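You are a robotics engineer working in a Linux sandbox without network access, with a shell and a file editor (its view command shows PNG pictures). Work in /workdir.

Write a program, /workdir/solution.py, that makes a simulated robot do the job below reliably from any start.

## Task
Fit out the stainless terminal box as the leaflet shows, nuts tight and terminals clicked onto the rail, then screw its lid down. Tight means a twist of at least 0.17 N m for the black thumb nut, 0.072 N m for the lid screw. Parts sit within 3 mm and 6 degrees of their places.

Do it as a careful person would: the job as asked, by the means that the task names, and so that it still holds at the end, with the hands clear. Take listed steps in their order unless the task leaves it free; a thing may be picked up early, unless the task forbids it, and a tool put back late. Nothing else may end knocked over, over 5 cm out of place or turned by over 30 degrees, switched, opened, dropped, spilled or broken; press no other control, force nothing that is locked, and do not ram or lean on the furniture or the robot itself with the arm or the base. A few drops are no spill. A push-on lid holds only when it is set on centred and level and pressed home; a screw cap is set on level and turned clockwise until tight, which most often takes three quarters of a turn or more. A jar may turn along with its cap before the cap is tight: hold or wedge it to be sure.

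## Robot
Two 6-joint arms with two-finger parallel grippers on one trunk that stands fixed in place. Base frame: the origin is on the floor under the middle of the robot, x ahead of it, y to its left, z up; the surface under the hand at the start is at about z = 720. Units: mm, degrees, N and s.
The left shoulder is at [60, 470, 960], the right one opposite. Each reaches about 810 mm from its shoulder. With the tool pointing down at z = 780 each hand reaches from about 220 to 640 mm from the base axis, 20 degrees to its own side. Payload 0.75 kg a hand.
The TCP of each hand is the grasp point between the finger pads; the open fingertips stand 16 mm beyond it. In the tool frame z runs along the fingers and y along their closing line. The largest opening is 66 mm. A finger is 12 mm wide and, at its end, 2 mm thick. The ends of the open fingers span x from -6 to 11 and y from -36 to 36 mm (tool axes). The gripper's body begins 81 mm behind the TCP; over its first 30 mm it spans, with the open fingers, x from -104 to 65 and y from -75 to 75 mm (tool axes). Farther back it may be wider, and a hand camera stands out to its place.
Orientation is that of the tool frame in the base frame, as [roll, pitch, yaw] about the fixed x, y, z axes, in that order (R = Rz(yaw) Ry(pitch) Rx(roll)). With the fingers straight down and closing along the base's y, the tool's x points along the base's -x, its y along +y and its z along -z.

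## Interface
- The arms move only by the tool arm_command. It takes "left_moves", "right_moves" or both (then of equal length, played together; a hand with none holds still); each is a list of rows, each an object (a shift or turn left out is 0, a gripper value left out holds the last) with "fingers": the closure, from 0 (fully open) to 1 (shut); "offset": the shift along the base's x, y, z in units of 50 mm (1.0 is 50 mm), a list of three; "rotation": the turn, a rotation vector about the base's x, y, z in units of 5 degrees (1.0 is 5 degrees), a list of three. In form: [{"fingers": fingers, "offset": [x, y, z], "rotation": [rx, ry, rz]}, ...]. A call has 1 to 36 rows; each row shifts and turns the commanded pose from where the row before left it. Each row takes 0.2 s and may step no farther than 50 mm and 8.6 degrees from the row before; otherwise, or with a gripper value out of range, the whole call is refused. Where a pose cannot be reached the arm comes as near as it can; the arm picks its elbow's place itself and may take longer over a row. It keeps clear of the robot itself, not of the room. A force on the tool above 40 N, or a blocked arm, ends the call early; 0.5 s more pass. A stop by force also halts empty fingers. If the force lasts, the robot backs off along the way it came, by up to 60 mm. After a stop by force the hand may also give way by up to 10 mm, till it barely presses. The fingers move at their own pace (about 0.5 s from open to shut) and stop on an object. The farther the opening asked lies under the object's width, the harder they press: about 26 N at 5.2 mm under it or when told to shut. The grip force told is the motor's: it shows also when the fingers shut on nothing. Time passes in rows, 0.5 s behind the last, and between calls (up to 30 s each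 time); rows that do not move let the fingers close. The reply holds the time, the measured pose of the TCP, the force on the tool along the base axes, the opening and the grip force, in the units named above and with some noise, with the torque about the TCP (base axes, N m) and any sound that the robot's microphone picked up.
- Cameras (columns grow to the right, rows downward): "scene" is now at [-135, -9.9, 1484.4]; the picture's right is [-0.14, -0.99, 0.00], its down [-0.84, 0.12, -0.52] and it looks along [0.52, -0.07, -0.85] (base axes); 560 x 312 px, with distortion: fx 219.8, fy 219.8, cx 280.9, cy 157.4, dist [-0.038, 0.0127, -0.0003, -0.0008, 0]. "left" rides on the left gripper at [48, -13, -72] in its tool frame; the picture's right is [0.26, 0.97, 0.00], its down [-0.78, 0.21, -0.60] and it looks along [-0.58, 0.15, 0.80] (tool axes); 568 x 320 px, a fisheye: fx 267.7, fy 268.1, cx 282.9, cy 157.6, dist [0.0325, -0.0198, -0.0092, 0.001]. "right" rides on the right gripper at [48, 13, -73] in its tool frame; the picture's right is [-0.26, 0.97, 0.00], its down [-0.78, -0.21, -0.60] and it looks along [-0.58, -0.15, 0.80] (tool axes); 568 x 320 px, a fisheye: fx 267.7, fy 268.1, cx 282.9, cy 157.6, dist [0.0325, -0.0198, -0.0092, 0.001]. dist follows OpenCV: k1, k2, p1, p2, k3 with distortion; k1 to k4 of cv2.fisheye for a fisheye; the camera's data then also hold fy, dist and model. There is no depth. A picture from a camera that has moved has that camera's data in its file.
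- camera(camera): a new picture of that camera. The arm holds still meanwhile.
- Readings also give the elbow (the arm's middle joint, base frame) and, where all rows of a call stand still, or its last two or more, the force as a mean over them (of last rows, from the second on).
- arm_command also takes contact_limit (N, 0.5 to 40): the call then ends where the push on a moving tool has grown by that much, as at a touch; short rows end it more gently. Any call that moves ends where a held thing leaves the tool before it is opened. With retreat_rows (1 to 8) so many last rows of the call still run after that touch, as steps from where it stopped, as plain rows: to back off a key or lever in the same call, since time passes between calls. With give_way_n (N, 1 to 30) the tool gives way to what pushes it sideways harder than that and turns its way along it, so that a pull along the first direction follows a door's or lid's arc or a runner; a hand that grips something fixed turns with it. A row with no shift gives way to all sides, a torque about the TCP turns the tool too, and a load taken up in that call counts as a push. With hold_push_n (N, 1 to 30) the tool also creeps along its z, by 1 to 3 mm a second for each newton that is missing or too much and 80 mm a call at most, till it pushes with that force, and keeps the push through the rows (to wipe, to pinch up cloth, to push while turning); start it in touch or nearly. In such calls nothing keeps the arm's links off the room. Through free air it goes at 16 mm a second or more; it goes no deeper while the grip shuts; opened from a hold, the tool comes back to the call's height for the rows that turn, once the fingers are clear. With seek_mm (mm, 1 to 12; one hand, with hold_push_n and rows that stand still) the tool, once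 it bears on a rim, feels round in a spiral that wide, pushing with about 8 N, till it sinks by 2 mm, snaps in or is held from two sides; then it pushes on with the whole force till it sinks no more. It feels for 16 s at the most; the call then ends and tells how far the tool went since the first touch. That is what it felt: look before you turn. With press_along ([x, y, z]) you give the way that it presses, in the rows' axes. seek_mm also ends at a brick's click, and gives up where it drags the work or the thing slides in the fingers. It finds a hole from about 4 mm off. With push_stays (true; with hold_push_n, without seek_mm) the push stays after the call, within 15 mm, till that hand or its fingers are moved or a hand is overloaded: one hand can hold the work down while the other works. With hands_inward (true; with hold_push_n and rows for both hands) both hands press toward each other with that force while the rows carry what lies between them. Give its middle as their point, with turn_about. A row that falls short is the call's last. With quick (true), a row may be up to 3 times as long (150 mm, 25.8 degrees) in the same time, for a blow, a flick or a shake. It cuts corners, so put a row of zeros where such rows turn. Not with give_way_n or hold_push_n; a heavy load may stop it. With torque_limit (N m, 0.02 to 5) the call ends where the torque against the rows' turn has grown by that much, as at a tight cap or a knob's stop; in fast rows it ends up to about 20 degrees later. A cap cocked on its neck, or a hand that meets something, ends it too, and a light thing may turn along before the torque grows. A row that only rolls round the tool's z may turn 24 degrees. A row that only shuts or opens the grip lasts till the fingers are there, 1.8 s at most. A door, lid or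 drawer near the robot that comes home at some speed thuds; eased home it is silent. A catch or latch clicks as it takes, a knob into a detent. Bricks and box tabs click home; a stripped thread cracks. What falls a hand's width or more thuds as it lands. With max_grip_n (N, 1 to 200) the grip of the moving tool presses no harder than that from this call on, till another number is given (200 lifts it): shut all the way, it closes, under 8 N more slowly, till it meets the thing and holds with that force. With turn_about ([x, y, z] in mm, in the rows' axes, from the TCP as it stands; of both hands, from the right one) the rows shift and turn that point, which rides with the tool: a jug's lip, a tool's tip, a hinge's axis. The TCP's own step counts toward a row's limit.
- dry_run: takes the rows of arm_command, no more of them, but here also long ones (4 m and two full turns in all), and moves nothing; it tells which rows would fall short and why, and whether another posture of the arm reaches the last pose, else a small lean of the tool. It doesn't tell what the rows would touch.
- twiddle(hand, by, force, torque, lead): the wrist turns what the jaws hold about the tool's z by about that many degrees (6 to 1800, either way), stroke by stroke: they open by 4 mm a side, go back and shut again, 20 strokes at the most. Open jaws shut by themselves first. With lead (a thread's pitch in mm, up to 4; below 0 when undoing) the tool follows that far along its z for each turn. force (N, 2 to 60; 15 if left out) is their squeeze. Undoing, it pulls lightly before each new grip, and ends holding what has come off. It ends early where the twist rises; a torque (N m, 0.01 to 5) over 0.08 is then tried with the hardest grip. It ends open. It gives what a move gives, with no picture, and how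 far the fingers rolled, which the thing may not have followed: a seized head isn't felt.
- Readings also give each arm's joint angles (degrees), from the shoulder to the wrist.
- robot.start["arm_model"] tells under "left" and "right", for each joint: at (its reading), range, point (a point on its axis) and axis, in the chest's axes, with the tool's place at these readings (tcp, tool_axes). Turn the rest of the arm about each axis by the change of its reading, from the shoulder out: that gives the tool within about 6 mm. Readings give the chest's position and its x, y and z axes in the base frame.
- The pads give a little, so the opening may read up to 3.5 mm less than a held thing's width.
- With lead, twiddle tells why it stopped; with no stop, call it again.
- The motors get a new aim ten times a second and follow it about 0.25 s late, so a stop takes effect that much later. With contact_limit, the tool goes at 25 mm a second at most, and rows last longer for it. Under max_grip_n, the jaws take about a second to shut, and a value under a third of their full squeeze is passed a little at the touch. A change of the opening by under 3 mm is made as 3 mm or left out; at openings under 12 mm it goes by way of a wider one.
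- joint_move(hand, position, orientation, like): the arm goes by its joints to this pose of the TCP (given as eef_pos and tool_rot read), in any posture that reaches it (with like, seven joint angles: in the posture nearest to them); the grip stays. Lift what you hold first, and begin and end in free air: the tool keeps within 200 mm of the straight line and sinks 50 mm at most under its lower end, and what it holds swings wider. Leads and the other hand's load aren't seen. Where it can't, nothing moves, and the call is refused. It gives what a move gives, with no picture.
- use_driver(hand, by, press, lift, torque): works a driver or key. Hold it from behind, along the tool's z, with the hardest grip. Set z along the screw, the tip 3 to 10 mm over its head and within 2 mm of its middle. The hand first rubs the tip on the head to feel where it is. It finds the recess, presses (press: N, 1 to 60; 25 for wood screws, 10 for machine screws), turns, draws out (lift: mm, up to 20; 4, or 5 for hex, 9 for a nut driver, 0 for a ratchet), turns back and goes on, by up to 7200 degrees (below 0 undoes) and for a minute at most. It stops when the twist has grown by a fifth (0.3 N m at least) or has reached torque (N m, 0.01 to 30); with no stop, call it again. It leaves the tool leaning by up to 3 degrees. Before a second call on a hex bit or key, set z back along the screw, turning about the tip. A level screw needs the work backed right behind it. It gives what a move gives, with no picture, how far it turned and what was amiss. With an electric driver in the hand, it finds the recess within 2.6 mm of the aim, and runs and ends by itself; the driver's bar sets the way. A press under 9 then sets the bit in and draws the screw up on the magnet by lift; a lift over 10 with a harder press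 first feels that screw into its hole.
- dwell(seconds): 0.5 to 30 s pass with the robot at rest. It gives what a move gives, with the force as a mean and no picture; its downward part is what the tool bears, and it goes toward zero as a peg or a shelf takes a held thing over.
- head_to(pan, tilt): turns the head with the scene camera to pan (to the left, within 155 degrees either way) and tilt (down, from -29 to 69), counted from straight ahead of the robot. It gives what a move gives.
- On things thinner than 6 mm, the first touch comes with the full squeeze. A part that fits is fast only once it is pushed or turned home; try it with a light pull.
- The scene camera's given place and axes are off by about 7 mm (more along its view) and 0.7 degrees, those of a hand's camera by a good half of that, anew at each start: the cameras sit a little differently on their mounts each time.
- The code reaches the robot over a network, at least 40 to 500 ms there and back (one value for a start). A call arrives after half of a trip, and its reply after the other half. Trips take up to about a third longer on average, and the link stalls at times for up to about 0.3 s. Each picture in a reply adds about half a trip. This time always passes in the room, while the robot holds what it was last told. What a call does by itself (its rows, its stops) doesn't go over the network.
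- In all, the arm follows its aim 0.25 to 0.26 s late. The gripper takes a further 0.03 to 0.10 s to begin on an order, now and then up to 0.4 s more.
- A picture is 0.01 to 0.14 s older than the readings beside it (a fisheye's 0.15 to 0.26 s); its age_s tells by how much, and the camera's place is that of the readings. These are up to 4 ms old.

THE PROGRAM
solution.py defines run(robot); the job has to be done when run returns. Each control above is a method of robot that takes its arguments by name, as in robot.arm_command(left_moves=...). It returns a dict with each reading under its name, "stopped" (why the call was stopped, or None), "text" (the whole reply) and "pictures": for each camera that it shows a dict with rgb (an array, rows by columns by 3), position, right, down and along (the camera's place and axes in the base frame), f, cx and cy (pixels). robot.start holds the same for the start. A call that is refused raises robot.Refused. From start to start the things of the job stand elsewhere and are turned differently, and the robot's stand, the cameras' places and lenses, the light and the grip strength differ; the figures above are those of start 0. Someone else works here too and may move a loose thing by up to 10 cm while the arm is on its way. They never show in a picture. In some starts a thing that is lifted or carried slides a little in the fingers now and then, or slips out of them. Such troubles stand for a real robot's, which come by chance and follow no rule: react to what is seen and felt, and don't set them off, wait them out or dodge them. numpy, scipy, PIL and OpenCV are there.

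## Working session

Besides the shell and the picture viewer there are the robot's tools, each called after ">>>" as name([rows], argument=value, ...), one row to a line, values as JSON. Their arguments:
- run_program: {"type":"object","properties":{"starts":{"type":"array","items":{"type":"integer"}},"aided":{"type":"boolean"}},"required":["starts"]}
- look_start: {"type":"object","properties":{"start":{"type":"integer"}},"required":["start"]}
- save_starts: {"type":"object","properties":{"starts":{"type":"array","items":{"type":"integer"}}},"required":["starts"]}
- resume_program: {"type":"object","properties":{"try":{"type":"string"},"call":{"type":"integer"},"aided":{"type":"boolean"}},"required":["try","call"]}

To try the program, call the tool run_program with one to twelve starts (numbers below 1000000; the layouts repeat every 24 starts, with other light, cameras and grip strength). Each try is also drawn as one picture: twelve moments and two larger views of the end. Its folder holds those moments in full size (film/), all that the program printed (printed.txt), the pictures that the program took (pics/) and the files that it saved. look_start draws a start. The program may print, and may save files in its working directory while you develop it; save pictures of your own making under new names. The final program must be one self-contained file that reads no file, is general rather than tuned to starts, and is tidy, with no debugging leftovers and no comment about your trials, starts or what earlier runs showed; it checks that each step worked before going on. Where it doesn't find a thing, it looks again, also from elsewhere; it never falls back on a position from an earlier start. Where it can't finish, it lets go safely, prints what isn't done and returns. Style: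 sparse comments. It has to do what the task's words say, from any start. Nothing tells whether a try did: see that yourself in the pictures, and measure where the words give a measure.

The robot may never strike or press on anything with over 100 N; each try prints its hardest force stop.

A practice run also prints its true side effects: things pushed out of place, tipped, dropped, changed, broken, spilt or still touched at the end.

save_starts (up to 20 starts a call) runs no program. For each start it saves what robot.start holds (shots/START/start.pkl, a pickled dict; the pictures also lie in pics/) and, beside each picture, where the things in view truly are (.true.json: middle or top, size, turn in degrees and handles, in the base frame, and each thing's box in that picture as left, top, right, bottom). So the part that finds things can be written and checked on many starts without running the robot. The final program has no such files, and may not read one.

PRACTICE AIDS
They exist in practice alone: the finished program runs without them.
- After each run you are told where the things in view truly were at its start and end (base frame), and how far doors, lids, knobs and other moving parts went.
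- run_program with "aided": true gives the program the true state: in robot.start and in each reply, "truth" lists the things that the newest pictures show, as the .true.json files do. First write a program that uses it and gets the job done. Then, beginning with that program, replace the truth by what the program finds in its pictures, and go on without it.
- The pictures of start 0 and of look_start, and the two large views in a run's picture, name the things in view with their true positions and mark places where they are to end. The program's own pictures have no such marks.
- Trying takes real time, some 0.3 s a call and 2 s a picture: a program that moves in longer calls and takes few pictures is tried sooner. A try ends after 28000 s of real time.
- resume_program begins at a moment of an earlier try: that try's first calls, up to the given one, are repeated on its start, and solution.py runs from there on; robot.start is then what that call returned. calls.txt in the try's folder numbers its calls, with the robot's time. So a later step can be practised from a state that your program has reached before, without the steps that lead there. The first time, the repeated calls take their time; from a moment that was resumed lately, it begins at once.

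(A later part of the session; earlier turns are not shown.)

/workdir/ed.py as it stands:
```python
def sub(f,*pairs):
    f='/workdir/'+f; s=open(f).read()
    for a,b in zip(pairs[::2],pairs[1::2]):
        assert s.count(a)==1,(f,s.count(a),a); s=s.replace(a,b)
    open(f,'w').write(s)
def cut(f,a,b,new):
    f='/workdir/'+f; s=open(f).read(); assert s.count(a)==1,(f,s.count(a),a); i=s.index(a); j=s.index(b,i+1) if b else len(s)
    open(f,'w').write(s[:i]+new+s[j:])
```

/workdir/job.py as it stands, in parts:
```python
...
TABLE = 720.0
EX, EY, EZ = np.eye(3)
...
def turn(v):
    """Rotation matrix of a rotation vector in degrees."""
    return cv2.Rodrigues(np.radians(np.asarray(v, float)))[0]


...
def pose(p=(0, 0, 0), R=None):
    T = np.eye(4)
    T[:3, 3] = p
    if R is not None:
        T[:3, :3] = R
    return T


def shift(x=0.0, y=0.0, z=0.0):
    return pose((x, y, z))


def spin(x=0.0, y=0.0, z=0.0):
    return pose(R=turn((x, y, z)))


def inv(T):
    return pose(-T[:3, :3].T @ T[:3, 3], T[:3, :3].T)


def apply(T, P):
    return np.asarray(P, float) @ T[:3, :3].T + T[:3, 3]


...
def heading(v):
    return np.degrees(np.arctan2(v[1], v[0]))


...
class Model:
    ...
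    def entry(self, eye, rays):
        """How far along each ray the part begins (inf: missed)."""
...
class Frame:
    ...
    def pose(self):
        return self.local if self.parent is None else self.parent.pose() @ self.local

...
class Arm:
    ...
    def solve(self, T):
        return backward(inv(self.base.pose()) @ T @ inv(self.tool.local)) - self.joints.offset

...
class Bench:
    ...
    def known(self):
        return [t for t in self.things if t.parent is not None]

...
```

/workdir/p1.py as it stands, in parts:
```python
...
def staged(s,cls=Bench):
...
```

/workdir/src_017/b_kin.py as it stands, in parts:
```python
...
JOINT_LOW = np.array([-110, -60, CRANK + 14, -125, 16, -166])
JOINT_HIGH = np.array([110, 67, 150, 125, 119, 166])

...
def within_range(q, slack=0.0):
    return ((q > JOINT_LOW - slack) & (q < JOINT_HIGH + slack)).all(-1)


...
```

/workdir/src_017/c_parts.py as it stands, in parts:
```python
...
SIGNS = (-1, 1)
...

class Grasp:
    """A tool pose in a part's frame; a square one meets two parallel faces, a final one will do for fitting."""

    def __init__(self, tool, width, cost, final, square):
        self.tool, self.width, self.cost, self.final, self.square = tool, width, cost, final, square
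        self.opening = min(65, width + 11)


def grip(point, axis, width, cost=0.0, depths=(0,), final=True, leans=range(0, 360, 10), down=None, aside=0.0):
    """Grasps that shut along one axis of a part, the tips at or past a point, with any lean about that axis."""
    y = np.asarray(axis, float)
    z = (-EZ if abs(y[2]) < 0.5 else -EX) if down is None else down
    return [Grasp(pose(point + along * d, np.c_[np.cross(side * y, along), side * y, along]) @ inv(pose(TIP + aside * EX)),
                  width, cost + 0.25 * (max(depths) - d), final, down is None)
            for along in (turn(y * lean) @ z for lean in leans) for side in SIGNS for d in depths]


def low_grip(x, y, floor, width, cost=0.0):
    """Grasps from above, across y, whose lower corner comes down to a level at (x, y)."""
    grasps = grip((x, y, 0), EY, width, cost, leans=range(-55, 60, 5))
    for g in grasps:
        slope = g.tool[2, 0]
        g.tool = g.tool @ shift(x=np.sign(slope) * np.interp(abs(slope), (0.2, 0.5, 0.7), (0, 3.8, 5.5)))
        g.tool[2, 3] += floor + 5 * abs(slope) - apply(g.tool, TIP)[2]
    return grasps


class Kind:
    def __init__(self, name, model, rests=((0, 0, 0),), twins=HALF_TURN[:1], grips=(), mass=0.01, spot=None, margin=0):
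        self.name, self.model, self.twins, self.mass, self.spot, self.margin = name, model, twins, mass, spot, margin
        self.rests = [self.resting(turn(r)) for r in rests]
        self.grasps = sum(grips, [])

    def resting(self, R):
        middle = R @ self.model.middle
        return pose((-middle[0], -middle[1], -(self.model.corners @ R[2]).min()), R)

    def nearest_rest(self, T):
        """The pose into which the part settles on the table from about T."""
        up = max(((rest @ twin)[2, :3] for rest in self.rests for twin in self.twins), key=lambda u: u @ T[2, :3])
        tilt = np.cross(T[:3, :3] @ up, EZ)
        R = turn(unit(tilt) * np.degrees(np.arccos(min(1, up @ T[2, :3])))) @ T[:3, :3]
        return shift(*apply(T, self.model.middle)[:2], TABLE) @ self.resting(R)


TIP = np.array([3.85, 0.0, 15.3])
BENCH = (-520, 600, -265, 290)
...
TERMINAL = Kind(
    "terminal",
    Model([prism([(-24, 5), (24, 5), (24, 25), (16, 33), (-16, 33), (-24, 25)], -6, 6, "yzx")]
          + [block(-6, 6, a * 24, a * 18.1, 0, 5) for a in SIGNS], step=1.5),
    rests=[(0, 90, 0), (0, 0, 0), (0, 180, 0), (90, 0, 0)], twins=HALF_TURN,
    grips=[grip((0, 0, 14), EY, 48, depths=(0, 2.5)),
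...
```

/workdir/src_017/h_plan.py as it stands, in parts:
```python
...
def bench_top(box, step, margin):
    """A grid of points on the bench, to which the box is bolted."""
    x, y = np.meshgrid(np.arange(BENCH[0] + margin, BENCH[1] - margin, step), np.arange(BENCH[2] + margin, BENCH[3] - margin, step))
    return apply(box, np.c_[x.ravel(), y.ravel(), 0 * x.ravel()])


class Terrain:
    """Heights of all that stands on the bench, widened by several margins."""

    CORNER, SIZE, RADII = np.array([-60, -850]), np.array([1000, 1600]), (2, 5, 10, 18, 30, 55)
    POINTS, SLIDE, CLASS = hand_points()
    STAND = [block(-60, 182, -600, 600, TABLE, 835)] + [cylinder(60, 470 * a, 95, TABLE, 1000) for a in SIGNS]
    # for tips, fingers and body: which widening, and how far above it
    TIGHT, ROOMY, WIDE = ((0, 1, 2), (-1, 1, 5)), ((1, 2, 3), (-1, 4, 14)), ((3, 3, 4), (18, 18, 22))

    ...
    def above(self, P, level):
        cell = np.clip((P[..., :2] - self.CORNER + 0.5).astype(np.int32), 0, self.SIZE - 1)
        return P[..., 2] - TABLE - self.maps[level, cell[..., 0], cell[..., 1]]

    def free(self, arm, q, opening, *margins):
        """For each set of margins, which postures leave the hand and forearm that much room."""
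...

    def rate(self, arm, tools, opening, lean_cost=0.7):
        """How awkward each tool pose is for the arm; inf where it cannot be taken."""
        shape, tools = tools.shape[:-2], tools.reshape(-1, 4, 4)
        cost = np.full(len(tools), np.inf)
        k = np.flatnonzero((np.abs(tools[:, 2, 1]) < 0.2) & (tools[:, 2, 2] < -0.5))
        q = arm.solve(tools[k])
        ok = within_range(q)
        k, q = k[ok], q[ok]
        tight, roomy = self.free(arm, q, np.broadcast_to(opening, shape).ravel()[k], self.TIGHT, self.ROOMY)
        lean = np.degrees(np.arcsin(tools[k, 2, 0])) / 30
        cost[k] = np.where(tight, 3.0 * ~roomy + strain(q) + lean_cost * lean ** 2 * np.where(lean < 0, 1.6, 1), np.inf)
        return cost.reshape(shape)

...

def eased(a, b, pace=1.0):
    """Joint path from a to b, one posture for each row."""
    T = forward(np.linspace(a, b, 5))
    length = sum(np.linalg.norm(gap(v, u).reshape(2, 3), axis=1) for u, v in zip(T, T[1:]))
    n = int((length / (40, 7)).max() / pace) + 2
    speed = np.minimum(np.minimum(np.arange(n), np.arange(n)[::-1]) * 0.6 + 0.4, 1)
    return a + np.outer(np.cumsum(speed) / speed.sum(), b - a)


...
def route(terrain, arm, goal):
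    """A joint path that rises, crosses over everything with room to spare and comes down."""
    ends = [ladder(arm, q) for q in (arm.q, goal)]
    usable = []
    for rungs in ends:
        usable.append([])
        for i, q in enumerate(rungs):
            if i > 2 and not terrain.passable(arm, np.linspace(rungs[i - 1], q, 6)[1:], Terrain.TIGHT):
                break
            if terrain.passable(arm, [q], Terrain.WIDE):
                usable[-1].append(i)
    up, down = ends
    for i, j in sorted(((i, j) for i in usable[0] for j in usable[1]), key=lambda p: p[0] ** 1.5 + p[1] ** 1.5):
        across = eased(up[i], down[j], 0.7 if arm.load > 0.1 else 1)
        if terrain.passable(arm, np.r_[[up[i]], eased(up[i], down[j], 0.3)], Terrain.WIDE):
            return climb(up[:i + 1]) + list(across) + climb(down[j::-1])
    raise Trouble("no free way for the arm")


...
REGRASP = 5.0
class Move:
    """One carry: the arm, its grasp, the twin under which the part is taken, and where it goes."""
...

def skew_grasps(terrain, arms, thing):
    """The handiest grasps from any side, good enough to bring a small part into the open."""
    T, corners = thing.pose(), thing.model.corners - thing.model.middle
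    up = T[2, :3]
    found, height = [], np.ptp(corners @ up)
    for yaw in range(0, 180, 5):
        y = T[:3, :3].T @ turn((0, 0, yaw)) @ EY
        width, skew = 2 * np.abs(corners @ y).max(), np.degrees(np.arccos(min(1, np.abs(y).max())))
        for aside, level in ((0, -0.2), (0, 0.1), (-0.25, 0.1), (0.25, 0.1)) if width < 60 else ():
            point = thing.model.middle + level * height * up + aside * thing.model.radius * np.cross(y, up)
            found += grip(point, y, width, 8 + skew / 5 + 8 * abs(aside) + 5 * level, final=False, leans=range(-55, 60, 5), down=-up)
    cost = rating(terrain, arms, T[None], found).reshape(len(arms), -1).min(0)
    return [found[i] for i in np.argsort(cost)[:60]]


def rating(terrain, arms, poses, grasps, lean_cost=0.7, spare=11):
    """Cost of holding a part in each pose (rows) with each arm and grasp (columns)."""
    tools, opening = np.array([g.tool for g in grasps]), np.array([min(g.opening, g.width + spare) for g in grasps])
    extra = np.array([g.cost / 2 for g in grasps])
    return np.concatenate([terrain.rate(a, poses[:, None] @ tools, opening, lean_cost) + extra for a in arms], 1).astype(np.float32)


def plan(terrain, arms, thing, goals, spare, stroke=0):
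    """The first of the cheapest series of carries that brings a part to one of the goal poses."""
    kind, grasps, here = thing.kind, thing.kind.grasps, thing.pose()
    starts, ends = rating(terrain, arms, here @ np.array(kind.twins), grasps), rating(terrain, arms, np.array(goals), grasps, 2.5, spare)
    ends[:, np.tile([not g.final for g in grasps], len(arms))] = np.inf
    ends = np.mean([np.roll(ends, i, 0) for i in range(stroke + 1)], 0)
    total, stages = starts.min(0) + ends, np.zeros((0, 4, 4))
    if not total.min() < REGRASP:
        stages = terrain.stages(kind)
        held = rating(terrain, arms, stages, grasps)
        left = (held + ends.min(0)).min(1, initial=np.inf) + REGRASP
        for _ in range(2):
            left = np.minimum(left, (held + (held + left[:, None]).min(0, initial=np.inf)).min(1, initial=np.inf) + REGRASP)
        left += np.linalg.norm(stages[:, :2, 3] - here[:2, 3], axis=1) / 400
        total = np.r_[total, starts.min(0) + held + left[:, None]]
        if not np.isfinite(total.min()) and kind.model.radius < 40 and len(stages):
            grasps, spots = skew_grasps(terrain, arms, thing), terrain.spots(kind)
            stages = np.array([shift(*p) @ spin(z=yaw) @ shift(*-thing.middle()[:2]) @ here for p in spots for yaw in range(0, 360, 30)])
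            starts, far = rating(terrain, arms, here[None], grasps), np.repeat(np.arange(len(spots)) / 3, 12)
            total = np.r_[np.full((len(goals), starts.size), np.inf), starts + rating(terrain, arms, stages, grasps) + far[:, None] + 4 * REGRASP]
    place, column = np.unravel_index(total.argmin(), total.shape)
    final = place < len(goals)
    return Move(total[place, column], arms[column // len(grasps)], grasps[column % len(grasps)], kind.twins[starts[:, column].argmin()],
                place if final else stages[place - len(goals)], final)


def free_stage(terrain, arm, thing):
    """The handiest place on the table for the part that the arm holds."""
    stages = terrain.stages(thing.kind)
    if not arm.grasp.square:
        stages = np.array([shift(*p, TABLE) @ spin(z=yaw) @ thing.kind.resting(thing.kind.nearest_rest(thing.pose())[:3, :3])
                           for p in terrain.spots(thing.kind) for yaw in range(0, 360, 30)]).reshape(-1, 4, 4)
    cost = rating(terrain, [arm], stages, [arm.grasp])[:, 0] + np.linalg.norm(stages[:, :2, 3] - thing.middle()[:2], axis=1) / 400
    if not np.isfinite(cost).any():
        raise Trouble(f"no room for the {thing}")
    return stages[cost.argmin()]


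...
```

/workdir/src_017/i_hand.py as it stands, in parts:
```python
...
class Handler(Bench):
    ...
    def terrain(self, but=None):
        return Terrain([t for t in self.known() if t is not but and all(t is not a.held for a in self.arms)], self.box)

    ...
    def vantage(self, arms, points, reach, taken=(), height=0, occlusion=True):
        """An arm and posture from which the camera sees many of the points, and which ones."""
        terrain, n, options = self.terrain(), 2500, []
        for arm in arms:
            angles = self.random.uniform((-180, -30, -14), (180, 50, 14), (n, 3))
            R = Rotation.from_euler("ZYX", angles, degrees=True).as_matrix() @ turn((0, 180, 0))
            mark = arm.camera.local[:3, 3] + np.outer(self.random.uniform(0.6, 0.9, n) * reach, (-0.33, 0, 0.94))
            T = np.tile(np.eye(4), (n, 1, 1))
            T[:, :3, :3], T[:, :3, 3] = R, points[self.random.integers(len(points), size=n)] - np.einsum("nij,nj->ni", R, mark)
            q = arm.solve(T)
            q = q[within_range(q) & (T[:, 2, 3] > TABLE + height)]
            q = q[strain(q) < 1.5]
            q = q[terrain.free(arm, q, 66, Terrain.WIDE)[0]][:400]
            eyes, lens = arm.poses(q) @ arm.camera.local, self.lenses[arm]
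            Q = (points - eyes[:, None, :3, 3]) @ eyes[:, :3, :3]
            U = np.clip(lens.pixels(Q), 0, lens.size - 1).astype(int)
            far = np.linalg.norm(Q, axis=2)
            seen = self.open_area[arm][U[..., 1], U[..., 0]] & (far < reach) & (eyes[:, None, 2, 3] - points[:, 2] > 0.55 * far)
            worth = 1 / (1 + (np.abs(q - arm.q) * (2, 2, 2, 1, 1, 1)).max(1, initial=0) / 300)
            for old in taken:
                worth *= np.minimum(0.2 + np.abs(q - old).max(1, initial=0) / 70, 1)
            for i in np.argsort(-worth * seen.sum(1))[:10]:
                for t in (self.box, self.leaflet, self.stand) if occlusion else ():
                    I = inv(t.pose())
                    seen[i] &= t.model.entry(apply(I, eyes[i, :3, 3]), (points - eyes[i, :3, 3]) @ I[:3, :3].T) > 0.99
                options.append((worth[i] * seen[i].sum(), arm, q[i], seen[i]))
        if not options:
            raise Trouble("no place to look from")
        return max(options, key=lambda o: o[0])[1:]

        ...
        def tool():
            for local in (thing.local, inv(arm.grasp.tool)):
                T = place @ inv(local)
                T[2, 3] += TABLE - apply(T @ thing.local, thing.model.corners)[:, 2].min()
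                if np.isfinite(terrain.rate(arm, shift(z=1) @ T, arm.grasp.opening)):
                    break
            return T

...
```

```bash
cd /workdir && cat > e1.py <<'EOF'
from ed import *
sub('src/b_kin.py','JOINT_HIGH = np.array([110, 67,','JOINT_HIGH = np.array([110, 69,')
cut('src/c_parts.py','class Grasp:','class Kind:','''class Grasp:
    """A tool pose in a part's frame; a final one will do for fitting, a skew one is approached in another pose."""

    def __init__(self, tool, width, cost, final, approach=None):
        self.tool, self.width, self.cost, self.final = tool, width, cost, final
        self.square, self.approach = approach is None, tool if approach is None else approach
        self.opening = min(65, width + 11)


def grip(point, axis, width, cost=0.0, depths=(0,), final=True, leans=range(0, 360, 10), aside=0.0):
    """Grasps that shut along one axis of a part, the tips at or past a point, with any lean about that axis."""
    y = np.asarray(axis, float)
    z = -EZ if abs(y[2]) < 0.5 else -EX
    return [Grasp(pose(point + along * d, np.c_[np.cross(side * y, along), side * y, along]) @ inv(pose(TIP + aside * EX)),
                  width, cost + 0.25 * (max(depths) - d), final)
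            for along in (turn(y * lean) @ z for lean in leans) for side in SIGNS for d in depths]


def low_grip(x, y, floor, width, cost=0.0):
    """Grasps from above, across y, whose lower corner comes down to a level at (x, y)."""
    grasps = grip((x, y, 0), EY, width, cost, leans=range(-55, 60, 5))
    for g in grasps:
        slope = g.tool[2, 0]
        g.tool[:] = g.tool @ shift(x=np.sign(slope) * np.interp(abs(slope), (0.2, 0.5, 0.7), (0, 3.8, 5.5)))
        g.tool[2, 3] += floor + 5 * abs(slope) - apply(g.tool, TIP)[2]
    return grasps


''')
cut('src/h_plan.py','    def rate(self','def eased(','''    def rate(self, arm, tools, opening, lean_cost=0.7, roll=0.2):
        """How awkward each tool pose is for the arm; inf where it cannot be taken."""
        shape, tools = tools.shape[:-2], tools.reshape(-1, 4, 4)
        cost = np.full(len(tools), np.inf)
        k = np.flatnonzero((np.abs(tools[:, 2, 1]) < roll) & (tools[:, 2, 2] < -0.5))
        q = arm.solve(tools[k])
        ok = within_range(q)
        k, q = k[ok], q[ok]
        tight, roomy = self.free(arm, q, np.broadcast_to(opening, shape).ravel()[k], self.TIGHT, self.ROOMY)
        lean = np.degrees(np.arccos(np.minimum(-tools[k, 2, 2], 1))) / 30
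        cost[k] = np.where(tight, 3.0 * ~roomy + strain(q) + lean_cost * lean ** 2 * np.where(tools[k, 2, 0] < 0, 1.6, 1), np.inf)
        return cost.reshape(shape)

    def spots(self, kind, count=9, apart=65):
        """Free places on the table, spread out, where a part may be set down."""
        room = ndimage.distance_transform_edt(self.maps[0, ::5, ::5] == 0) * 5
        least = np.sort(np.ptp(kind.model.corners, axis=0))[1] / 2 + 14
        P = bench_top(self.box, 10, 50)[:, :2].astype(int)
        P = P[(P[:, 0] > 230) & (P[:, 0] < 620)]
        room = room[tuple(((P - self.CORNER) // 5).T)]
        worth = np.where(room > least, np.minimum(room - least, 50) - 0.12 * np.abs(P[:, 1]) - 0.1 * np.abs(P[:, 0] - 300), -np.inf)
        found = []
        while len(found) < count and np.isfinite(worth.max()):
            found.append(P[worth.argmax()])
            worth[np.linalg.norm(P - found[-1], axis=1) < apart] = -np.inf
        return found

    def vacant(self, kind, poses, level):
        """Which poses put a part on the bench and clear of all else."""
        P = np.r_[kind.model.corners, kind.model.P[::3]] @ np.swapaxes(poses[:, :3, :3], 1, 2) + poses[:, None, :3, 3]
        return ((self.above(P * (1, 1, 0), level) == -TABLE) & on_bench(self.box, P, -15)).all(1)

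    def stages(self, kind, *spacing):
        """Poses in which the part could wait on the table."""
        poses = np.array([shift(x, y, TABLE) @ spin(z=yaw) @ rest for x, y in self.spots(kind, *spacing)
                          for rest in kind.rests[:2 if kind is TERMINAL else 1]
                          for yaw in range(0, 360, 15 if kind.mass > 0.05 else 30)]).reshape(-1, 4, 4)
        return poses[self.vacant(kind, poses, 2)]


def strain(q):
    """Grows as a posture nears the joints' limits, a straight elbow or a straight wrist."""
    low, high = JOINT_LOW + (10, 10, 16, 25, 14, 25), JOINT_HIGH - (10, 8, 10, 25, 8, 25)
    return (np.maximum(low - q, 0) + np.maximum(q - high, 0)) @ (0.1, 0.2, 0.13, 0.08, 0.12, 0.08)


def downward(yaw, roll, lean):
    """Orientations of the tool, reckoned from straight down."""
    return Rotation.from_euler("ZXY", np.c_[yaw, roll, lean], degrees=True).as_matrix() @ turn((0, 180, 0))


def tools_at(places, R, point=TIP):
    """Tool poses with these orientations that put a point of the tool at these places."""
    T = np.tile(np.eye(4), (len(R), 1, 1))
    T[:, :3, :3], T[:, :3, 3] = R, places - (R @ np.asarray(point)[..., None])[..., 0]
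    return T


''')
sub('src/h_plan.py','''class Terrain:''','''def on_bench(box, P, margin):
    x, y, _ = np.moveaxis(apply(inv(box), P), -1, 0)
    return (x > BENCH[0] + margin) & (x < BENCH[1] - margin) & (y > BENCH[2] + margin) & (y < BENCH[3] - margin)


class Terrain:''')
cut('src/h_plan.py','def skew_grasps(','def rating(','')
cut('src/h_plan.py','def plan(terrain','def free_stage(','''def plan(terrain, arms, thing, goals, spare):
    """The first of the cheapest series of carries that brings a part to one of the goal poses."""
    kind, grasps, here = thing.kind, thing.kind.grasps, thing.pose()
    starts, ends = rating(terrain, arms, here @ np.array(kind.twins), grasps), rating(terrain, arms, np.array(goals), grasps, 2.5, spare)
    ends[:, np.tile([not g.final for g in grasps], len(arms))] = np.inf
    total, stages = starts.min(0) + ends, None
    for enough, spacing in ((REGRASP, (9, 65)), (np.inf, (40, 25))):
        if total.min() < enough or not np.isfinite(starts.min()):
            break
        stages = terrain.stages(kind, *spacing)
        held = rating(terrain, arms, stages, grasps)
        left = (held + ends.min(0)).min(1, initial=np.inf) + REGRASP
        for _ in range(2):
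            left = np.minimum(left, (held + (held + left[:, None]).min(0, initial=np.inf)).min(1, initial=np.inf) + REGRASP)
        left += np.linalg.norm(stages[:, :2, 3] - here[:2, 3], axis=1) / 400
        total = np.r_[starts.min(0) + ends, starts.min(0) + held + left[:, None]]
    place, column = np.unravel_index(total.argmin(), total.shape)
    final = place < len(goals)
    return Move(total[place, column], arms[column // len(grasps)], grasps[column % len(grasps)], kind.twins[starts[:, column].argmin()],
                place if final else stages[place - len(goals)], final)


def plan_skew(terrain, arms, thing, random, n=8000):
    """A pinch from any side, good enough to carry a small part into the open."""
    here, middle = thing.pose(), thing.middle()
    corners = apply(here, thing.model.corners) - middle
    height = np.ptp(corners[:, 2])
    yaw, roll, lean, aside, level = (random.uniform(-1, 1, (n, 5)) * (180, 30 * (height > 20), 55, 0.3, 0.15)).T
    line = downward(yaw, 0 * roll, lean)[:, :, 1]
    width = 2 * np.abs(line @ corners.T).max(1)
    skew = np.degrees(np.arccos(np.minimum(np.abs(line @ np.hstack([(here @ t)[:3, :3] for t in thing.kind.twins])).max(1), 1)))
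    tips = middle + np.outer(level * height, EZ) + np.cross(line, EZ) * thing.model.radius * aside[:, None]
    tools, approaches = (tools_at(tips, downward(yaw, r, lean)) for r in (0 * roll, roll))
    cost = np.where(width < 60, skew / 5 + np.abs(roll) / 8 + 8 * np.abs(aside) + 5 * level, np.inf)
    stages = np.array([shift(*p) @ spin(z=a) @ shift(*-middle[:2]) @ here for p in terrain.spots(thing.kind) for a in range(0, 360, 30)])
    best = Move(np.inf, *[None] * 5)
    for arm in arms if len(stages) else ():
        start = cost + terrain.rate(arm, approaches, np.minimum(width + 11, 65), roll=0.6)
        k = np.argsort(start)[:40]
        grasps = [Grasp(inv(here) @ tools[i], width[i], 0, False, inv(here) @ approaches[i]) for i in k]
        total = start[k] + rating(terrain, [arm], stages, grasps) + np.arange(len(stages))[:, None] // 12 / 3
        place, column = np.unravel_index(total.argmin(), total.shape)
        best = min(best, Move(total.min(), arm, grasps[column], np.eye(4), stages[place], False), key=lambda m: m.cost)
    return best


def plan_drag(terrain, arms, thing, random, n=3000):
    """Cost, arm, tool pose and way with which the shut fingers, pressing on a part, slide it to a better place."""
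    here, middle, kind = thing.pose(), thing.middle(), thing.kind
    ways = np.array([turn((0, 0, a)) @ EX * length for length in (35, 70, 110) for a in range(0, 360, 15)])
    ways = ways[[terrain.vacant(kind, np.array([pose(way * f) @ here for f in np.linspace(0.2, 1, 9)]), 0).all() for way in ways]]
    value = [min(20, rating(terrain, arms, pose(way) @ here @ np.array(kind.twins), kind.grasps).min()) + np.linalg.norm(way) / 60
             + min(np.linalg.norm(middle + way - a.shoulder) for a in arms) / 30
             - terrain.above((middle + way) * (1, 1, 0), 5) / 15 for way in ways]
    spot = middle + random.uniform(-1, 1, (n, 3)) * (1, 1, 0) * 0.6 * thing.model.radius
    sky = apply(inv(here), middle + 1e5 * EZ)
    tops = [1e5 * (1 - np.minimum(thing.model.entry(sky, apply(inv(here), spot + d) - sky), 2)) for d in 5 * np.r_[np.eye(2, 3), -np.eye(2, 3)]]
    flat = (np.ptp(tops, axis=0) < 1) & (tops[0] > -1e3)
    spot = (spot + np.outer(tops[0], EZ))[flat]
    R = downward(*(random.uniform(-1, 1, (len(spot), 3)) * (180, 40, 55)).T)
    tools = tools_at(spot, R, TIP - 5 * np.outer(np.sign(R[:, 2, 0]), EX))
    best = (np.inf, None, None, None)
    for arm in arms:
        start = terrain.rate(arm, tools, 0, roll=1) + 4 * np.linalg.norm((spot - middle)[:, :2], axis=1) / thing.model.radius
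        k = np.argsort(start)[:150]
        for i in np.argsort(value)[:20]:
            total = value[i] + start[k] + np.max([terrain.rate(arm, pose(ways[i] * f) @ tools[k], 0, roll=1) for f in (0.25, 0.5, 0.75, 1)], 0) / 2
            best = min(best, (total.min(), arm, tools[k[total.argmin()]], ways[i]), key=lambda b: b[0])
    return best


''')
sub('src/h_plan.py','''    for i, j in sorted(((i, j) for i in usable[0] for j in usable[1]), key=lambda p: p[0] ** 1.5 + p[1] ** 1.5):''','''    for i, j in sorted(((i, j) for i in usable[0] for j in usable[1]), key=lambda p: p[0] ** 1.5 + p[1] ** 1.5):''')
sub('src/i_hand.py','''            angles = self.random.uniform((-180, -30, -14), (180, 50, 14), (n, 3))
            R = Rotation.from_euler("ZYX", angles, degrees=True).as_matrix() @ turn((0, 180, 0))
''','''            R = downward(*self.random.uniform((-180, -14, -30), (180, 14, 50), (n, 3)).T)
''','''            T = np.tile(np.eye(4), (n, 1, 1))
            T[:, :3, :3], T[:, :3, 3] = R, points[self.random.integers(len(points), size=n)] - np.einsum("nij,nj->ni", R, mark)
''','''            T = tools_at(points[self.random.integers(len(points), size=n)], R, mark)
''')
EOF
python e1.py && sh build.sh && (python p1b.py 0 1 7 10 13 14 > p1b_a.txt 2>&1 &  python p1b.py 19 20 21 22 16 23 > p1b_b.txt 2>&1; wait; cat p1b_a.txt p1b_b.txt)
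```

```text
0 15 mou[8]L30>30 | rai[0]R-5>-5 | cabFAIL[613.  12.] | lid[3]L25>25
1 23 mou[16]L-5>-5 [410. 110.]R30>30 | rai[0]R-5>-5 | whiFAIL[ 710. -394.] | lid[7]L-10>-10 R0>0
7 18 mou[1]L5>5 | rai[0]L-5>-5 | gre[10]R*r0/35>35 L0>0 L40>-50 L0>0 | bluFAIL[595. -35.] | whiDRAG[601.  99.]l[  0. 110.]c80t29 L10>10 L40>-50 L10>10 | lid[0]L0>0
10 16 mou[0]L5>5 | rai[0]L5>5 | whiFAIL[596. -25.] | cab[3]R*r-17/8>8 R0>0 | lid[0]L0>0
13 33 mou[17]L35>35 [ 350. -200.]R15>15 | rai[3]R20>20 | thu[0]R*r-1/20>20 R*r1/0>0 L*r-2/-8>-8 L*r0/12>12 R*r2/1>1 R*r-3/8>8 R*r0/1>1 LOOP | lid[20]L0>0 R-45>-45
14 17 mouDRAG[269. 423.]l[35.  0.]c67t27 L15>15 | rai[1]L15>15 | gre[5]R*r-0/-30>-30 L-0>-0 L40>-50 L10>10 | lid[1]L15>15
19 20 mou[2]L15>15 | rai[2]R-15>-15 | bluDRAG[596. -99.]r[ -0. -70.]c76t22 R10>10 R40>-50 R20>20 | lid[1]L15>15
20 21 mou[3]L15>15 | rai[11]L-5>-5 L15>15 | cab[12]R*r-16/24>24 R0>0 | lid[1]L15>15
21 59 mouDRAG[410. 220.]l[-78.  78.]c65t10 DRAG[332. 298.]l[ 0. 35.]c64t27 DRAG[332. 333.]l[ 0. 35.]c64t31 DRAG[332. 368.]l[ 0. 35.]c63t22 DRAG[332. 403.]l[ -0. -35.]c63t11 DRAG[332. 368.]l[ 0. 35.]c63t18 DRAG[332. 403.]l[ -0. -35.]c63t14 LOOP | rai[6]L0>0 R15>15 | gre[11]R*r0/-44>-44 R-0>-0 L40>-50 R-30>-30 | cab[4]R*r-7/-19>-20 R10>10 | lid[8]L40>40
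22 16 mouDRAG[249. 375.]l[49. 49.]c66t33 L15>15 | rai[2]L10>10 | thuDRAG[519. -30.]r[  28. -106.]c79t16 R20>20 | gre[6]R*r0/35>35 R-50>40 R10>10 | lid[0]L5>5
16 19 mou[0]L5>5 | rai[15]L-25>-25 L10>10 | gre[7]R*r0/33>33 R10>10 L10>10 L40>-50 L0>0 | blu[8]R*r0/-28>-28 R10>10 L10>10 L40>-50 L0>0 | cab[2]L*r6/-2>-2 L10>10 L10>10 | lid[0]L0>0
23 19 mou[15]L0>0 [420. 150.]R30>30 | rai[0]R5>5 | whi[8]R*r-0/-25>-25 R0>0 R40>-50 R0>0 | lid[9]L-15>-15 R20>20
```

```bash
cd /workdir && cat p5.py; cat > p8.py <<'EOF'
from p1 import *
rng=np.random.default_rng(0)
for s,name,near in ((0,'cable',(613,12)),(1,'white',(710,-394)),(7,'blue',(595,-35)),(10,'white',(596,-25))):
    b=staged(s); th=min((t for t in b.parts if t.parent is not None),key=lambda t:np.linalg.norm(t.middle()[:2]-near))
    ter=Terrain([t for t in b.known() if t is not th],b.box); here=th.pose(); kind=th.kind
    ways = np.array([turn((0, 0, a)) @ EX * length for length in (35, 70, 110) for a in range(0, 360, 15)])
    ok=[ter.vacant(kind, np.array([pose(way * f) @ here for f in np.linspace(0.2, 1, 9)]), 0).all() for way in ways]
    print(s,th,th.middle().round(),'box',b.box.pose()[:2,3],'yaw',heading(here[:3,1]).round(),'vacant here',ter.vacant(kind,here[None],0),'ways',[tuple(w[:2].round()) for w,o in zip(ways,ok) if o])
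    n=20000; spot=th.middle()+rng.uniform(-1,1,(n,3))*(10,10,0); spot[:,2]=apply(here,th.model.corners)[:,2].max()
    R = downward(*(rng.uniform(-1, 1, (n, 3)) * (180, 40, 55)).T); tools = tools_at(spot, R, TIP - 5 * np.outer(np.sign(R[:, 2, 0]), EX))
    for a in b.arms:
        c=ter.rate(a,tools,0,roll=1); print('  ',a.side,within_range(a.solve(tools)).sum(),np.isfinite(c).sum(),c.min())
EOF
python p8.py
```

```text
from p1 import *
def top(b,s):
    S=1.0; im=np.full((760,1300,3),255,np.uint8)
    def px(P): return np.c_[650-P[:,1]*S,760-(P[:,0]-50)*S].round().astype(np.int32)
    cv2.polylines(im,[px(apply(b.box.pose(),[(BENCH[0],BENCH[2],0),(BENCH[1],BENCH[2],0),(BENCH[1],BENCH[3],0),(BENCH[0],BENCH[3],0)]))],True,(0,160,0),1)
    for so in Terrain.STAND: cv2.polylines(im,[cv2.convexHull(px(so.points))],True,(120,120,120),1)
    col={'green':(0,160,0),'blue':(255,0,0),'red':(0,0,255),'orange':(0,120,255)}
    for t in b.known():
        for so in t.model.solids: cv2.polylines(im,[cv2.convexHull(px(apply(t.pose(),so.points)))],True,col.get(t.colour,(0,0,0)),1)
    for a in b.arms: cv2.circle(im,tuple(px(a.shoulder[None])[0]),601,(200,200,255),1)
    cv2.putText(im,str(s),(10,60),0,2,(0,0,0),3)
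    return cv2.resize(im,None,fx=.5,fy=.5,interpolation=cv2.INTER_AREA)
if __name__=='__main__':
    ims=[top(staged(s),s) for s in map(int,sys.argv[1:])]
    while len(ims)%3: ims.append(ims[0]*0)
    cv2.imwrite('v/a.png',np.vstack([np.hstack(ims[i:i+3]) for i in range(0,len(ims),3)]))
0 cable entry [613.  12. 737.] box [465. -50.] yaw 174.0 vacant here [ True] ways [(np.float64(35.0), np.float64(0.0)), (np.float64(34.0), np.float64(9.0)), (np.float64(30.0), np.float64(17.0)), (np.float64(25.0), np.float64(25.0)), (np.float64(18.0), np.float64(30.0)), (np.float64(9.0), np.float64(34.0)), (np.float64(0.0), np.float64(35.0)), (np.float64(-9.0), np.float64(34.0)), (np.float64(-17.0), np.float64(30.0)), (np.float64(-25.0), np.float64(25.0)), (np.float64(-30.0), np.float64(17.0)), (np.float64(-34.0), np.float64(9.0)), (np.float64(-35.0), np.float64(0.0)), (np.float64(-34.0), np.float64(-9.0)), (np.float64(-30.0), np.float64(-18.0)), (np.float64(-25.0), np.float64(-25.0)), (np.float64(-18.0), np.float64(-30.0)), (np.float64(-9.0), np.float64(-34.0)), (np.float64(-0.0), np.float64(-35.0)), (np.float64(9.0), np.float64(-34.0)), (np.float64(18.0), np.float64(-30.0)), (np.float64(25.0), np.float64(-25.0)), (np.float64(30.0), np.float64(-18.0)), (np.float64(34.0), np.float64(-9.0)), (np.float64(61.0), np.float64(35.0)), (np.float64(49.0), np.float64(49.0)), (np.float64(35.0), np.float64(61.0)), (np.float64(18.0), np.float64(68.0)), (np.float64(0.0), np.float64(70.0)), (np.float64(-18.0), np.float64(68.0)), (np.float64(-35.0), np.float64(61.0)), (np.float64(-49.0), np.float64(-49.0)), (np.float64(-35.0), np.float64(-61.0)), (np.float64(-18.0), np.float64(-68.0)), (np.float64(-0.0), np.float64(-70.0)), (np.float64(18.0), np.float64(-68.0)), (np.float64(35.0), np.float64(-61.0)), (np.float64(49.0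), np.float64(-49.0)), (np.float64(55.0), np.float64(95.0)), (np.float64(28.0), np.float64(106.0)), (np.float64(-55.0), np.float64(-95.0)), (np.float64(-28.0), np.float64(-106.0)), (np.float64(-0.0), np.float64(-110.0)), (np.float64(28.0), np.float64(-106.0))]
   right 202 1 9.04618087392602
   left 876 40 3.5673917154404853
1 white terminal [ 710. -394.  726.] box [ 465. -100.] yaw -26.0 vacant here [ True] ways [(np.float64(30.0), np.float64(17.0)), (np.float64(-30.0), np.float64(17.0)), (np.float64(-34.0), np.float64(9.0)), (np.float64(-35.0), np.float64(0.0)), (np.float64(-34.0), np.float64(-9.0)), (np.float64(-30.0), np.float64(-18.0)), (np.float64(-25.0), np.float64(-25.0)), (np.float64(-18.0), np.float64(-30.0)), (np.float64(-9.0), np.float64(-34.0)), (np.float64(-0.0), np.float64(-35.0)), (np.float64(9.0), np.float64(-34.0)), (np.float64(18.0), np.float64(-30.0)), (np.float64(25.0), np.float64(-25.0)), (np.float64(30.0), np.float64(-18.0)), (np.float64(-68.0), np.float64(18.0)), (np.float64(-70.0), np.float64(0.0)), (np.float64(-68.0), np.float64(-18.0)), (np.float64(-61.0), np.float64(-35.0)), (np.float64(-49.0), np.float64(-49.0)), (np.float64(-35.0), np.float64(-61.0)), (np.float64(-18.0), np.float64(-68.0)), (np.float64(-0.0), np.float64(-70.0)), (np.float64(18.0), np.float64(-68.0)), (np.float64(-106.0), np.float64(28.0)), (np.float64(-110.0), np.float64(0.0)), (np.float64(-106.0), np.float64(-28.0)), (np.float64(-95.0), np.float64(-55.0)), (np.float64(-78.0), np.float64(-78.0)), (np.float64(-55.0), np.float64(-95.0)), (np.float64(-28.0), np.float64(-106.0)), (np.float64(-0.0), np.float64(-110.0)), (np.float64(28.0), np.float64(-106.0))]
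   right 3619 1 4.478675260704042
   left 0 0 inf
7 blue terminal [595. -35. 726.] box [465.  50.] yaw -43.0 vacant here [ True] ways [(np.float64(35.0), np.float64(0.0)), (np.float64(34.0), np.float64(9.0)), (np.float64(30.0), np.float64(17.0)), (np.float64(25.0), np.float64(25.0)), (np.float64(18.0), np.float64(30.0)), (np.float64(9.0), np.float64(34.0)), (np.float64(0.0), np.float64(35.0)), (np.float64(-9.0), np.float64(34.0)), (np.float64(-17.0), np.float64(30.0)), (np.float64(-25.0), np.float64(25.0)), (np.float64(-9.0), np.float64(-34.0)), (np.float64(-0.0), np.float64(-35.0)), (np.float64(9.0), np.float64(-34.0)), (np.float64(18.0), np.float64(-30.0)), (np.float64(25.0), np.float64(-25.0)), (np.float64(30.0), np.float64(-18.0)), (np.float64(34.0), np.float64(-9.0)), (np.float64(61.0), np.float64(35.0)), (np.float64(49.0), np.float64(49.0)), (np.float64(35.0), np.float64(61.0)), (np.float64(18.0), np.float64(68.0)), (np.float64(0.0), np.float64(70.0)), (np.float64(-18.0), np.float64(68.0)), (np.float64(-18.0), np.float64(-68.0)), (np.float64(-0.0), np.float64(-70.0)), (np.float64(18.0), np.float64(-68.0)), (np.float64(35.0), np.float64(-61.0)), (np.float64(49.0), np.float64(-49.0)), (np.float64(61.0), np.float64(-35.0)), (np.float64(55.0), np.float64(95.0)), (np.float64(-28.0), np.float64(106.0)), (np.float64(-0.0), np.float64(-110.0)), (np.float64(28.0), np.float64(-106.0)), (np.float64(55.0), np.float64(-95.0))]
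   right 1784 43 3.519033265709247
   left 2 0 inf
10 white terminal [596. -25. 726.] box [465.  50.] yaw -124.0 vacant here [ True] ways [(np.float64(35.0), np.float64(0.0)), (np.float64(34.0), np.float64(9.0)), (np.float64(30.0), np.float64(17.0)), (np.float64(25.0), np.float64(25.0)), (np.float64(18.0), np.float64(30.0)), (np.float64(9.0), np.float64(34.0)), (np.float64(0.0), np.float64(35.0)), (np.float64(-9.0), np.float64(34.0)), (np.float64(-17.0), np.float64(30.0)), (np.float64(-25.0), np.float64(25.0)), (np.float64(-30.0), np.float64(17.0)), (np.float64(-18.0), np.float64(-30.0)), (np.float64(-9.0), np.float64(-34.0)), (np.float64(-0.0), np.float64(-35.0)), (np.float64(9.0), np.float64(-34.0)), (np.float64(18.0), np.float64(-30.0)), (np.float64(25.0), np.float64(-25.0)), (np.float64(30.0), np.float64(-18.0)), (np.float64(34.0), np.float64(-9.0)), (np.float64(70.0), np.float64(0.0)), (np.float64(68.0), np.float64(18.0)), (np.float64(61.0), np.float64(35.0)), (np.float64(49.0), np.float64(49.0)), (np.float64(35.0), np.float64(61.0)), (np.float64(18.0), np.float64(68.0)), (np.float64(0.0), np.float64(70.0)), (np.float64(-18.0), np.float64(68.0)), (np.float64(-18.0), np.float64(-68.0)), (np.float64(-0.0), np.float64(-70.0)), (np.float64(18.0), np.float64(-68.0)), (np.float64(35.0), np.float64(-61.0)), (np.float64(49.0), np.float64(-49.0)), (np.float64(61.0), np.float64(-35.0)), (np.float64(68.0), np.float64(-18.0)), (np.float64(55.0), np.float64(95.0)), (np.float64(28.0), np.float64(106.0)), (np.float64(0.0), np.float64(110.0)), (np.float64(-28.0), np.float64(106.0)), (np.float64(-0.0), np.float64(-110.0)), (np.float64(28.0), np.float64(-106.0)), (np.float64(55.0), np.float64(-95.0))]
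   right 1356 7 5.21119456081001
   left 39 0 inf
```

```bash
cd /workdir && python p5.py 21 13 1 0 7 10
```

```text
(no output)
```

View /workdir/v/a.png

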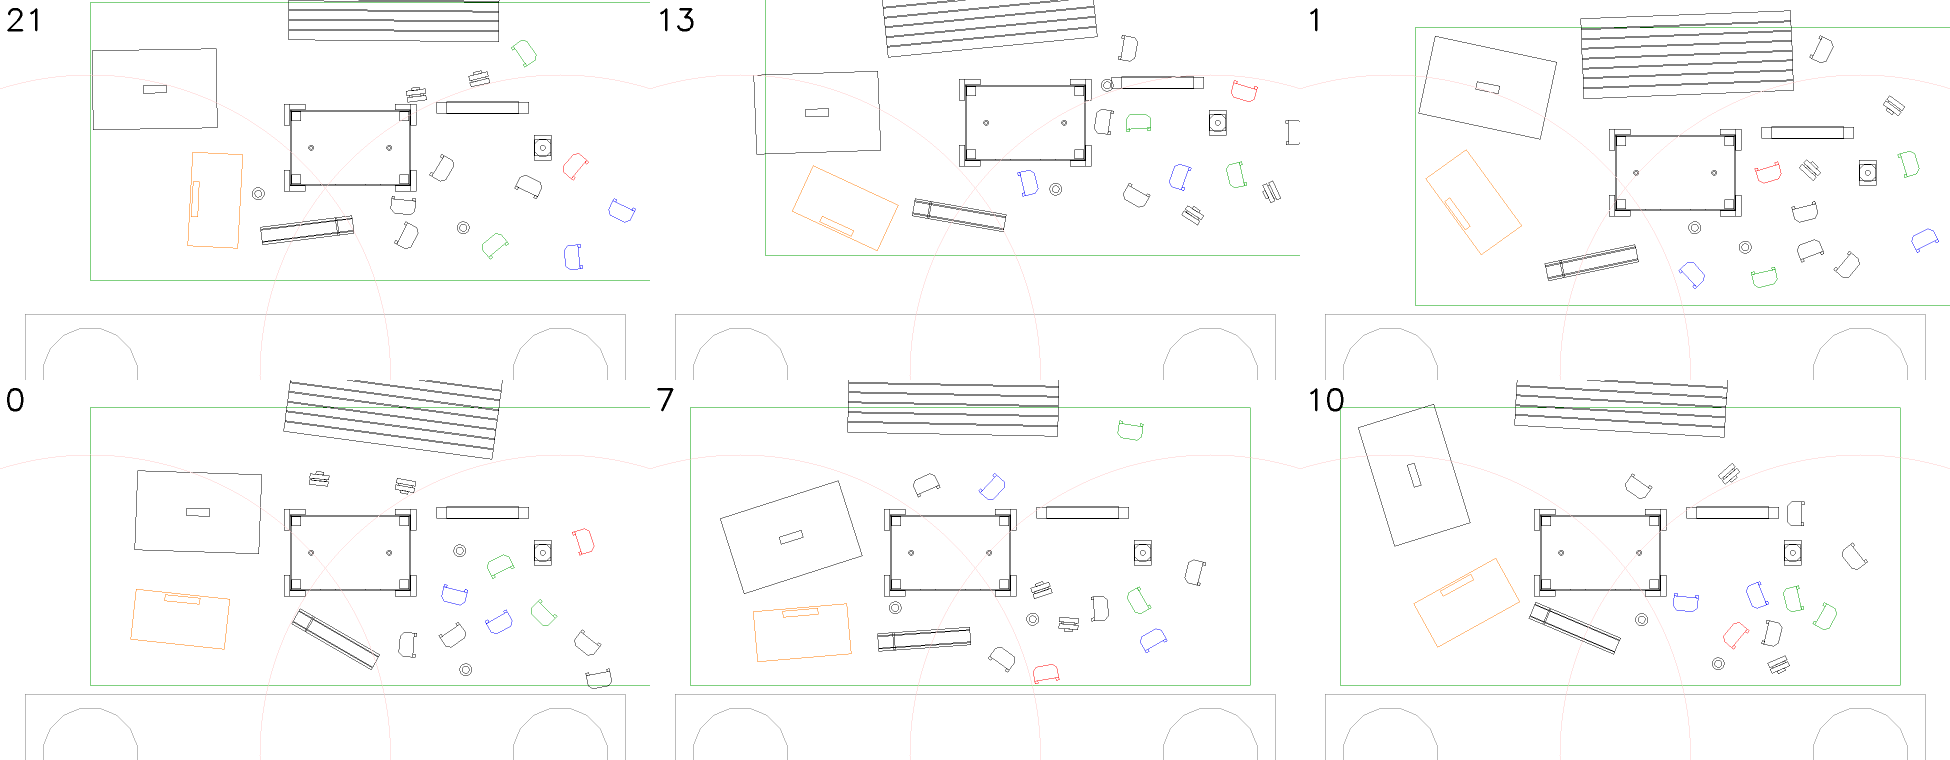

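```bash
cd /workdir && ls runs | tail -15; grep -n -A48 "STEP start_screw" runs/017_start9/log.txt | grep -v TRUE | cut -c1-230 | head -75
```

```text
013_start5
014_start11
015_start10
016_start8
017_start11
017_start16
017_start17
017_start18
017_start2
017_start3
017_start4
017_start5
017_start6
017_start8
017_start9
67:74 199 STEP start_screw (-108, 63)
68-74 199  PICK lid screw [596 -278 723] right cost 13.7 lean -19 w 8 final False square True
69-76 213   go r [14 57 53 18 69 -100] [-1.7 1.2 -2.2 -0.0 0.1 0.0]
71-77 213   look r 0.8s fing 1.00/1/167 lid s 0.62/4/59 screw 0.83/2/53 box 0.71/16/192 lid 0.60/2/283 green 0.94/8/114 
72-78 215    jaws 19.0 -> 19.0 0.1N
73-79 216    line [-1.4 -1.2 -1.6 -0.1 0.4 -0.2]
74-80 217    settle True [-0.7 -0.2 -1.0 0.2 0.2 0.2]
75-81 218    line [-0.3 0.5 0.0 0.2 0.1 0.0]
76-81 218    settle True [-0.3 0.5 0.0 0.2 0.1 0.0]
77-82 219    jaws 0.0 -> 8.0 29.8N
78-83 220    line [-2.1 -0.6 -6.0 -0.2 0.6 -0.1]
79-83 220  SET [328 11 724] lean -19
80-85 229   go r [68 49 72 -23 50 80] [1.7 -3.1 -1.1 -0.1 -0.1 -0.3]
82-86 229   look r 0.5s lid s 0.57/1/47 rail 0.87/7/113 box 0.92/14/121 lid 0.84/4/53 mount 0.98/6/76 drive 0.66/0/81 cable 0.79/9/257 inhand [0.1 -0.2 -0.2 -0.5 0.5 -0.5]
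83-87 232    line [-0.2 -2.1 -1.9 -0.4 0.1 -0.2]
84-87 232    settle True [-0.2 -2.1 -1.9 -0.4 0.1 -0.2]
85-88 232    line [0.5 -0.6 2.1 -0.1 -0.2 0.1]
86-89 233    jaws 19.0 -> 18.2 0.0N
87-90 235    line [-0.1 -2.5 -4.8 -0.6 0.3 0.1]
88-90 235  PICK lid screw [336 10 723] left cost 6.8 lean -44 w 8 final True square True
89-92 249   go l [-75 45 87 55 54 -120] [-1.0 0.9 -0.3 0.4 0.1 -0.3]
91-93 249   look l 0.6s lid s 0.74/3/51 rail 0.78/12/167 box 0.81/4/256 lid 0.49/2/106 mount 0.86/6/228 screw 0.96/1/36 cable 0.64/10/312 cable 0.79/2/31 
92-94 251    jaws 19.0 -> 18.6 0.1N
93-95 252    line [0.6 0.1 0.4 0.3 -0.1 0.2]
94-95 252    settle True [0.6 0.1 0.4 0.3 -0.1 0.2]
95-96 254    line [0.1 -0.6 0.5 0.2 -0.0 0.1]
96-96 254    settle True [0.1 -0.6 0.5 0.2 -0.0 0.1]
97-97 255    jaws 0.0 -> 8.0 29.2N
98-98 256    line [-0.5 1.4 -6.1 0.2 0.1 0.2]
99-99 264   go l [-31 43 75 -48 41 -110] [1.8 0.8 -0.7 -0.2 0.0 0.2]
101-100 264   look l 0.5s lid s 0.91/3/31 lid 0.83/12/240 rail 0.72/6/253 thumb 0.83/2/77 inhand [-0.3 0.4 -0.4 0.4 -2.8 0.2]
102-101 266    line [1.5 0.7 -1.3 0.1 -0.0 0.1]
103-102 267    settle True [0.7 0.2 -0.3 -0.0 0.1 -0.1]
105-103 267   look l 0.5s lid s 0.92/5/31 lid 0.84/5/232 rail 0.83/5/231 thumb 0.80/1/77 inhand [-0.2 0.4 -1.0 -0.8 -6.6 -0.2]
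106-107 271    settle False [0.2 0.1 0.4 3.3 2.0 -1.2]
107-108 272   lower to 8.0: True h 8.2 [0.1 1.7 8.2 1.9 0.7 0.2]
108-113 278   lower to 0.0: False h 0.8 [0.8 -0.1 0.8 1.0 0.2 0.1]
109-114 279    jaws 15.0 -> 14.8 0.1N
110-115 281    line [-0.3 0.3 -5.7 0.2 0.6 0.1]
111-115 281 DONE start_screw (-108, 63) lags [-0.33 0.21 -0.11 0.23 0.10 -0.19] [0.11 0.22 -0.08 0.26 -0.12 -0.28]
112-115 281 STATE 115 
113-115 281 STEP tighten_screw (-108, 63)
114-115 281  STROKE left cost 1.6 span 120 lean -20
115-116 287   go l [-47 60 35 15 79 -72] [1.1 3.1 1.2 -0.1 -0.4 0.2]
```

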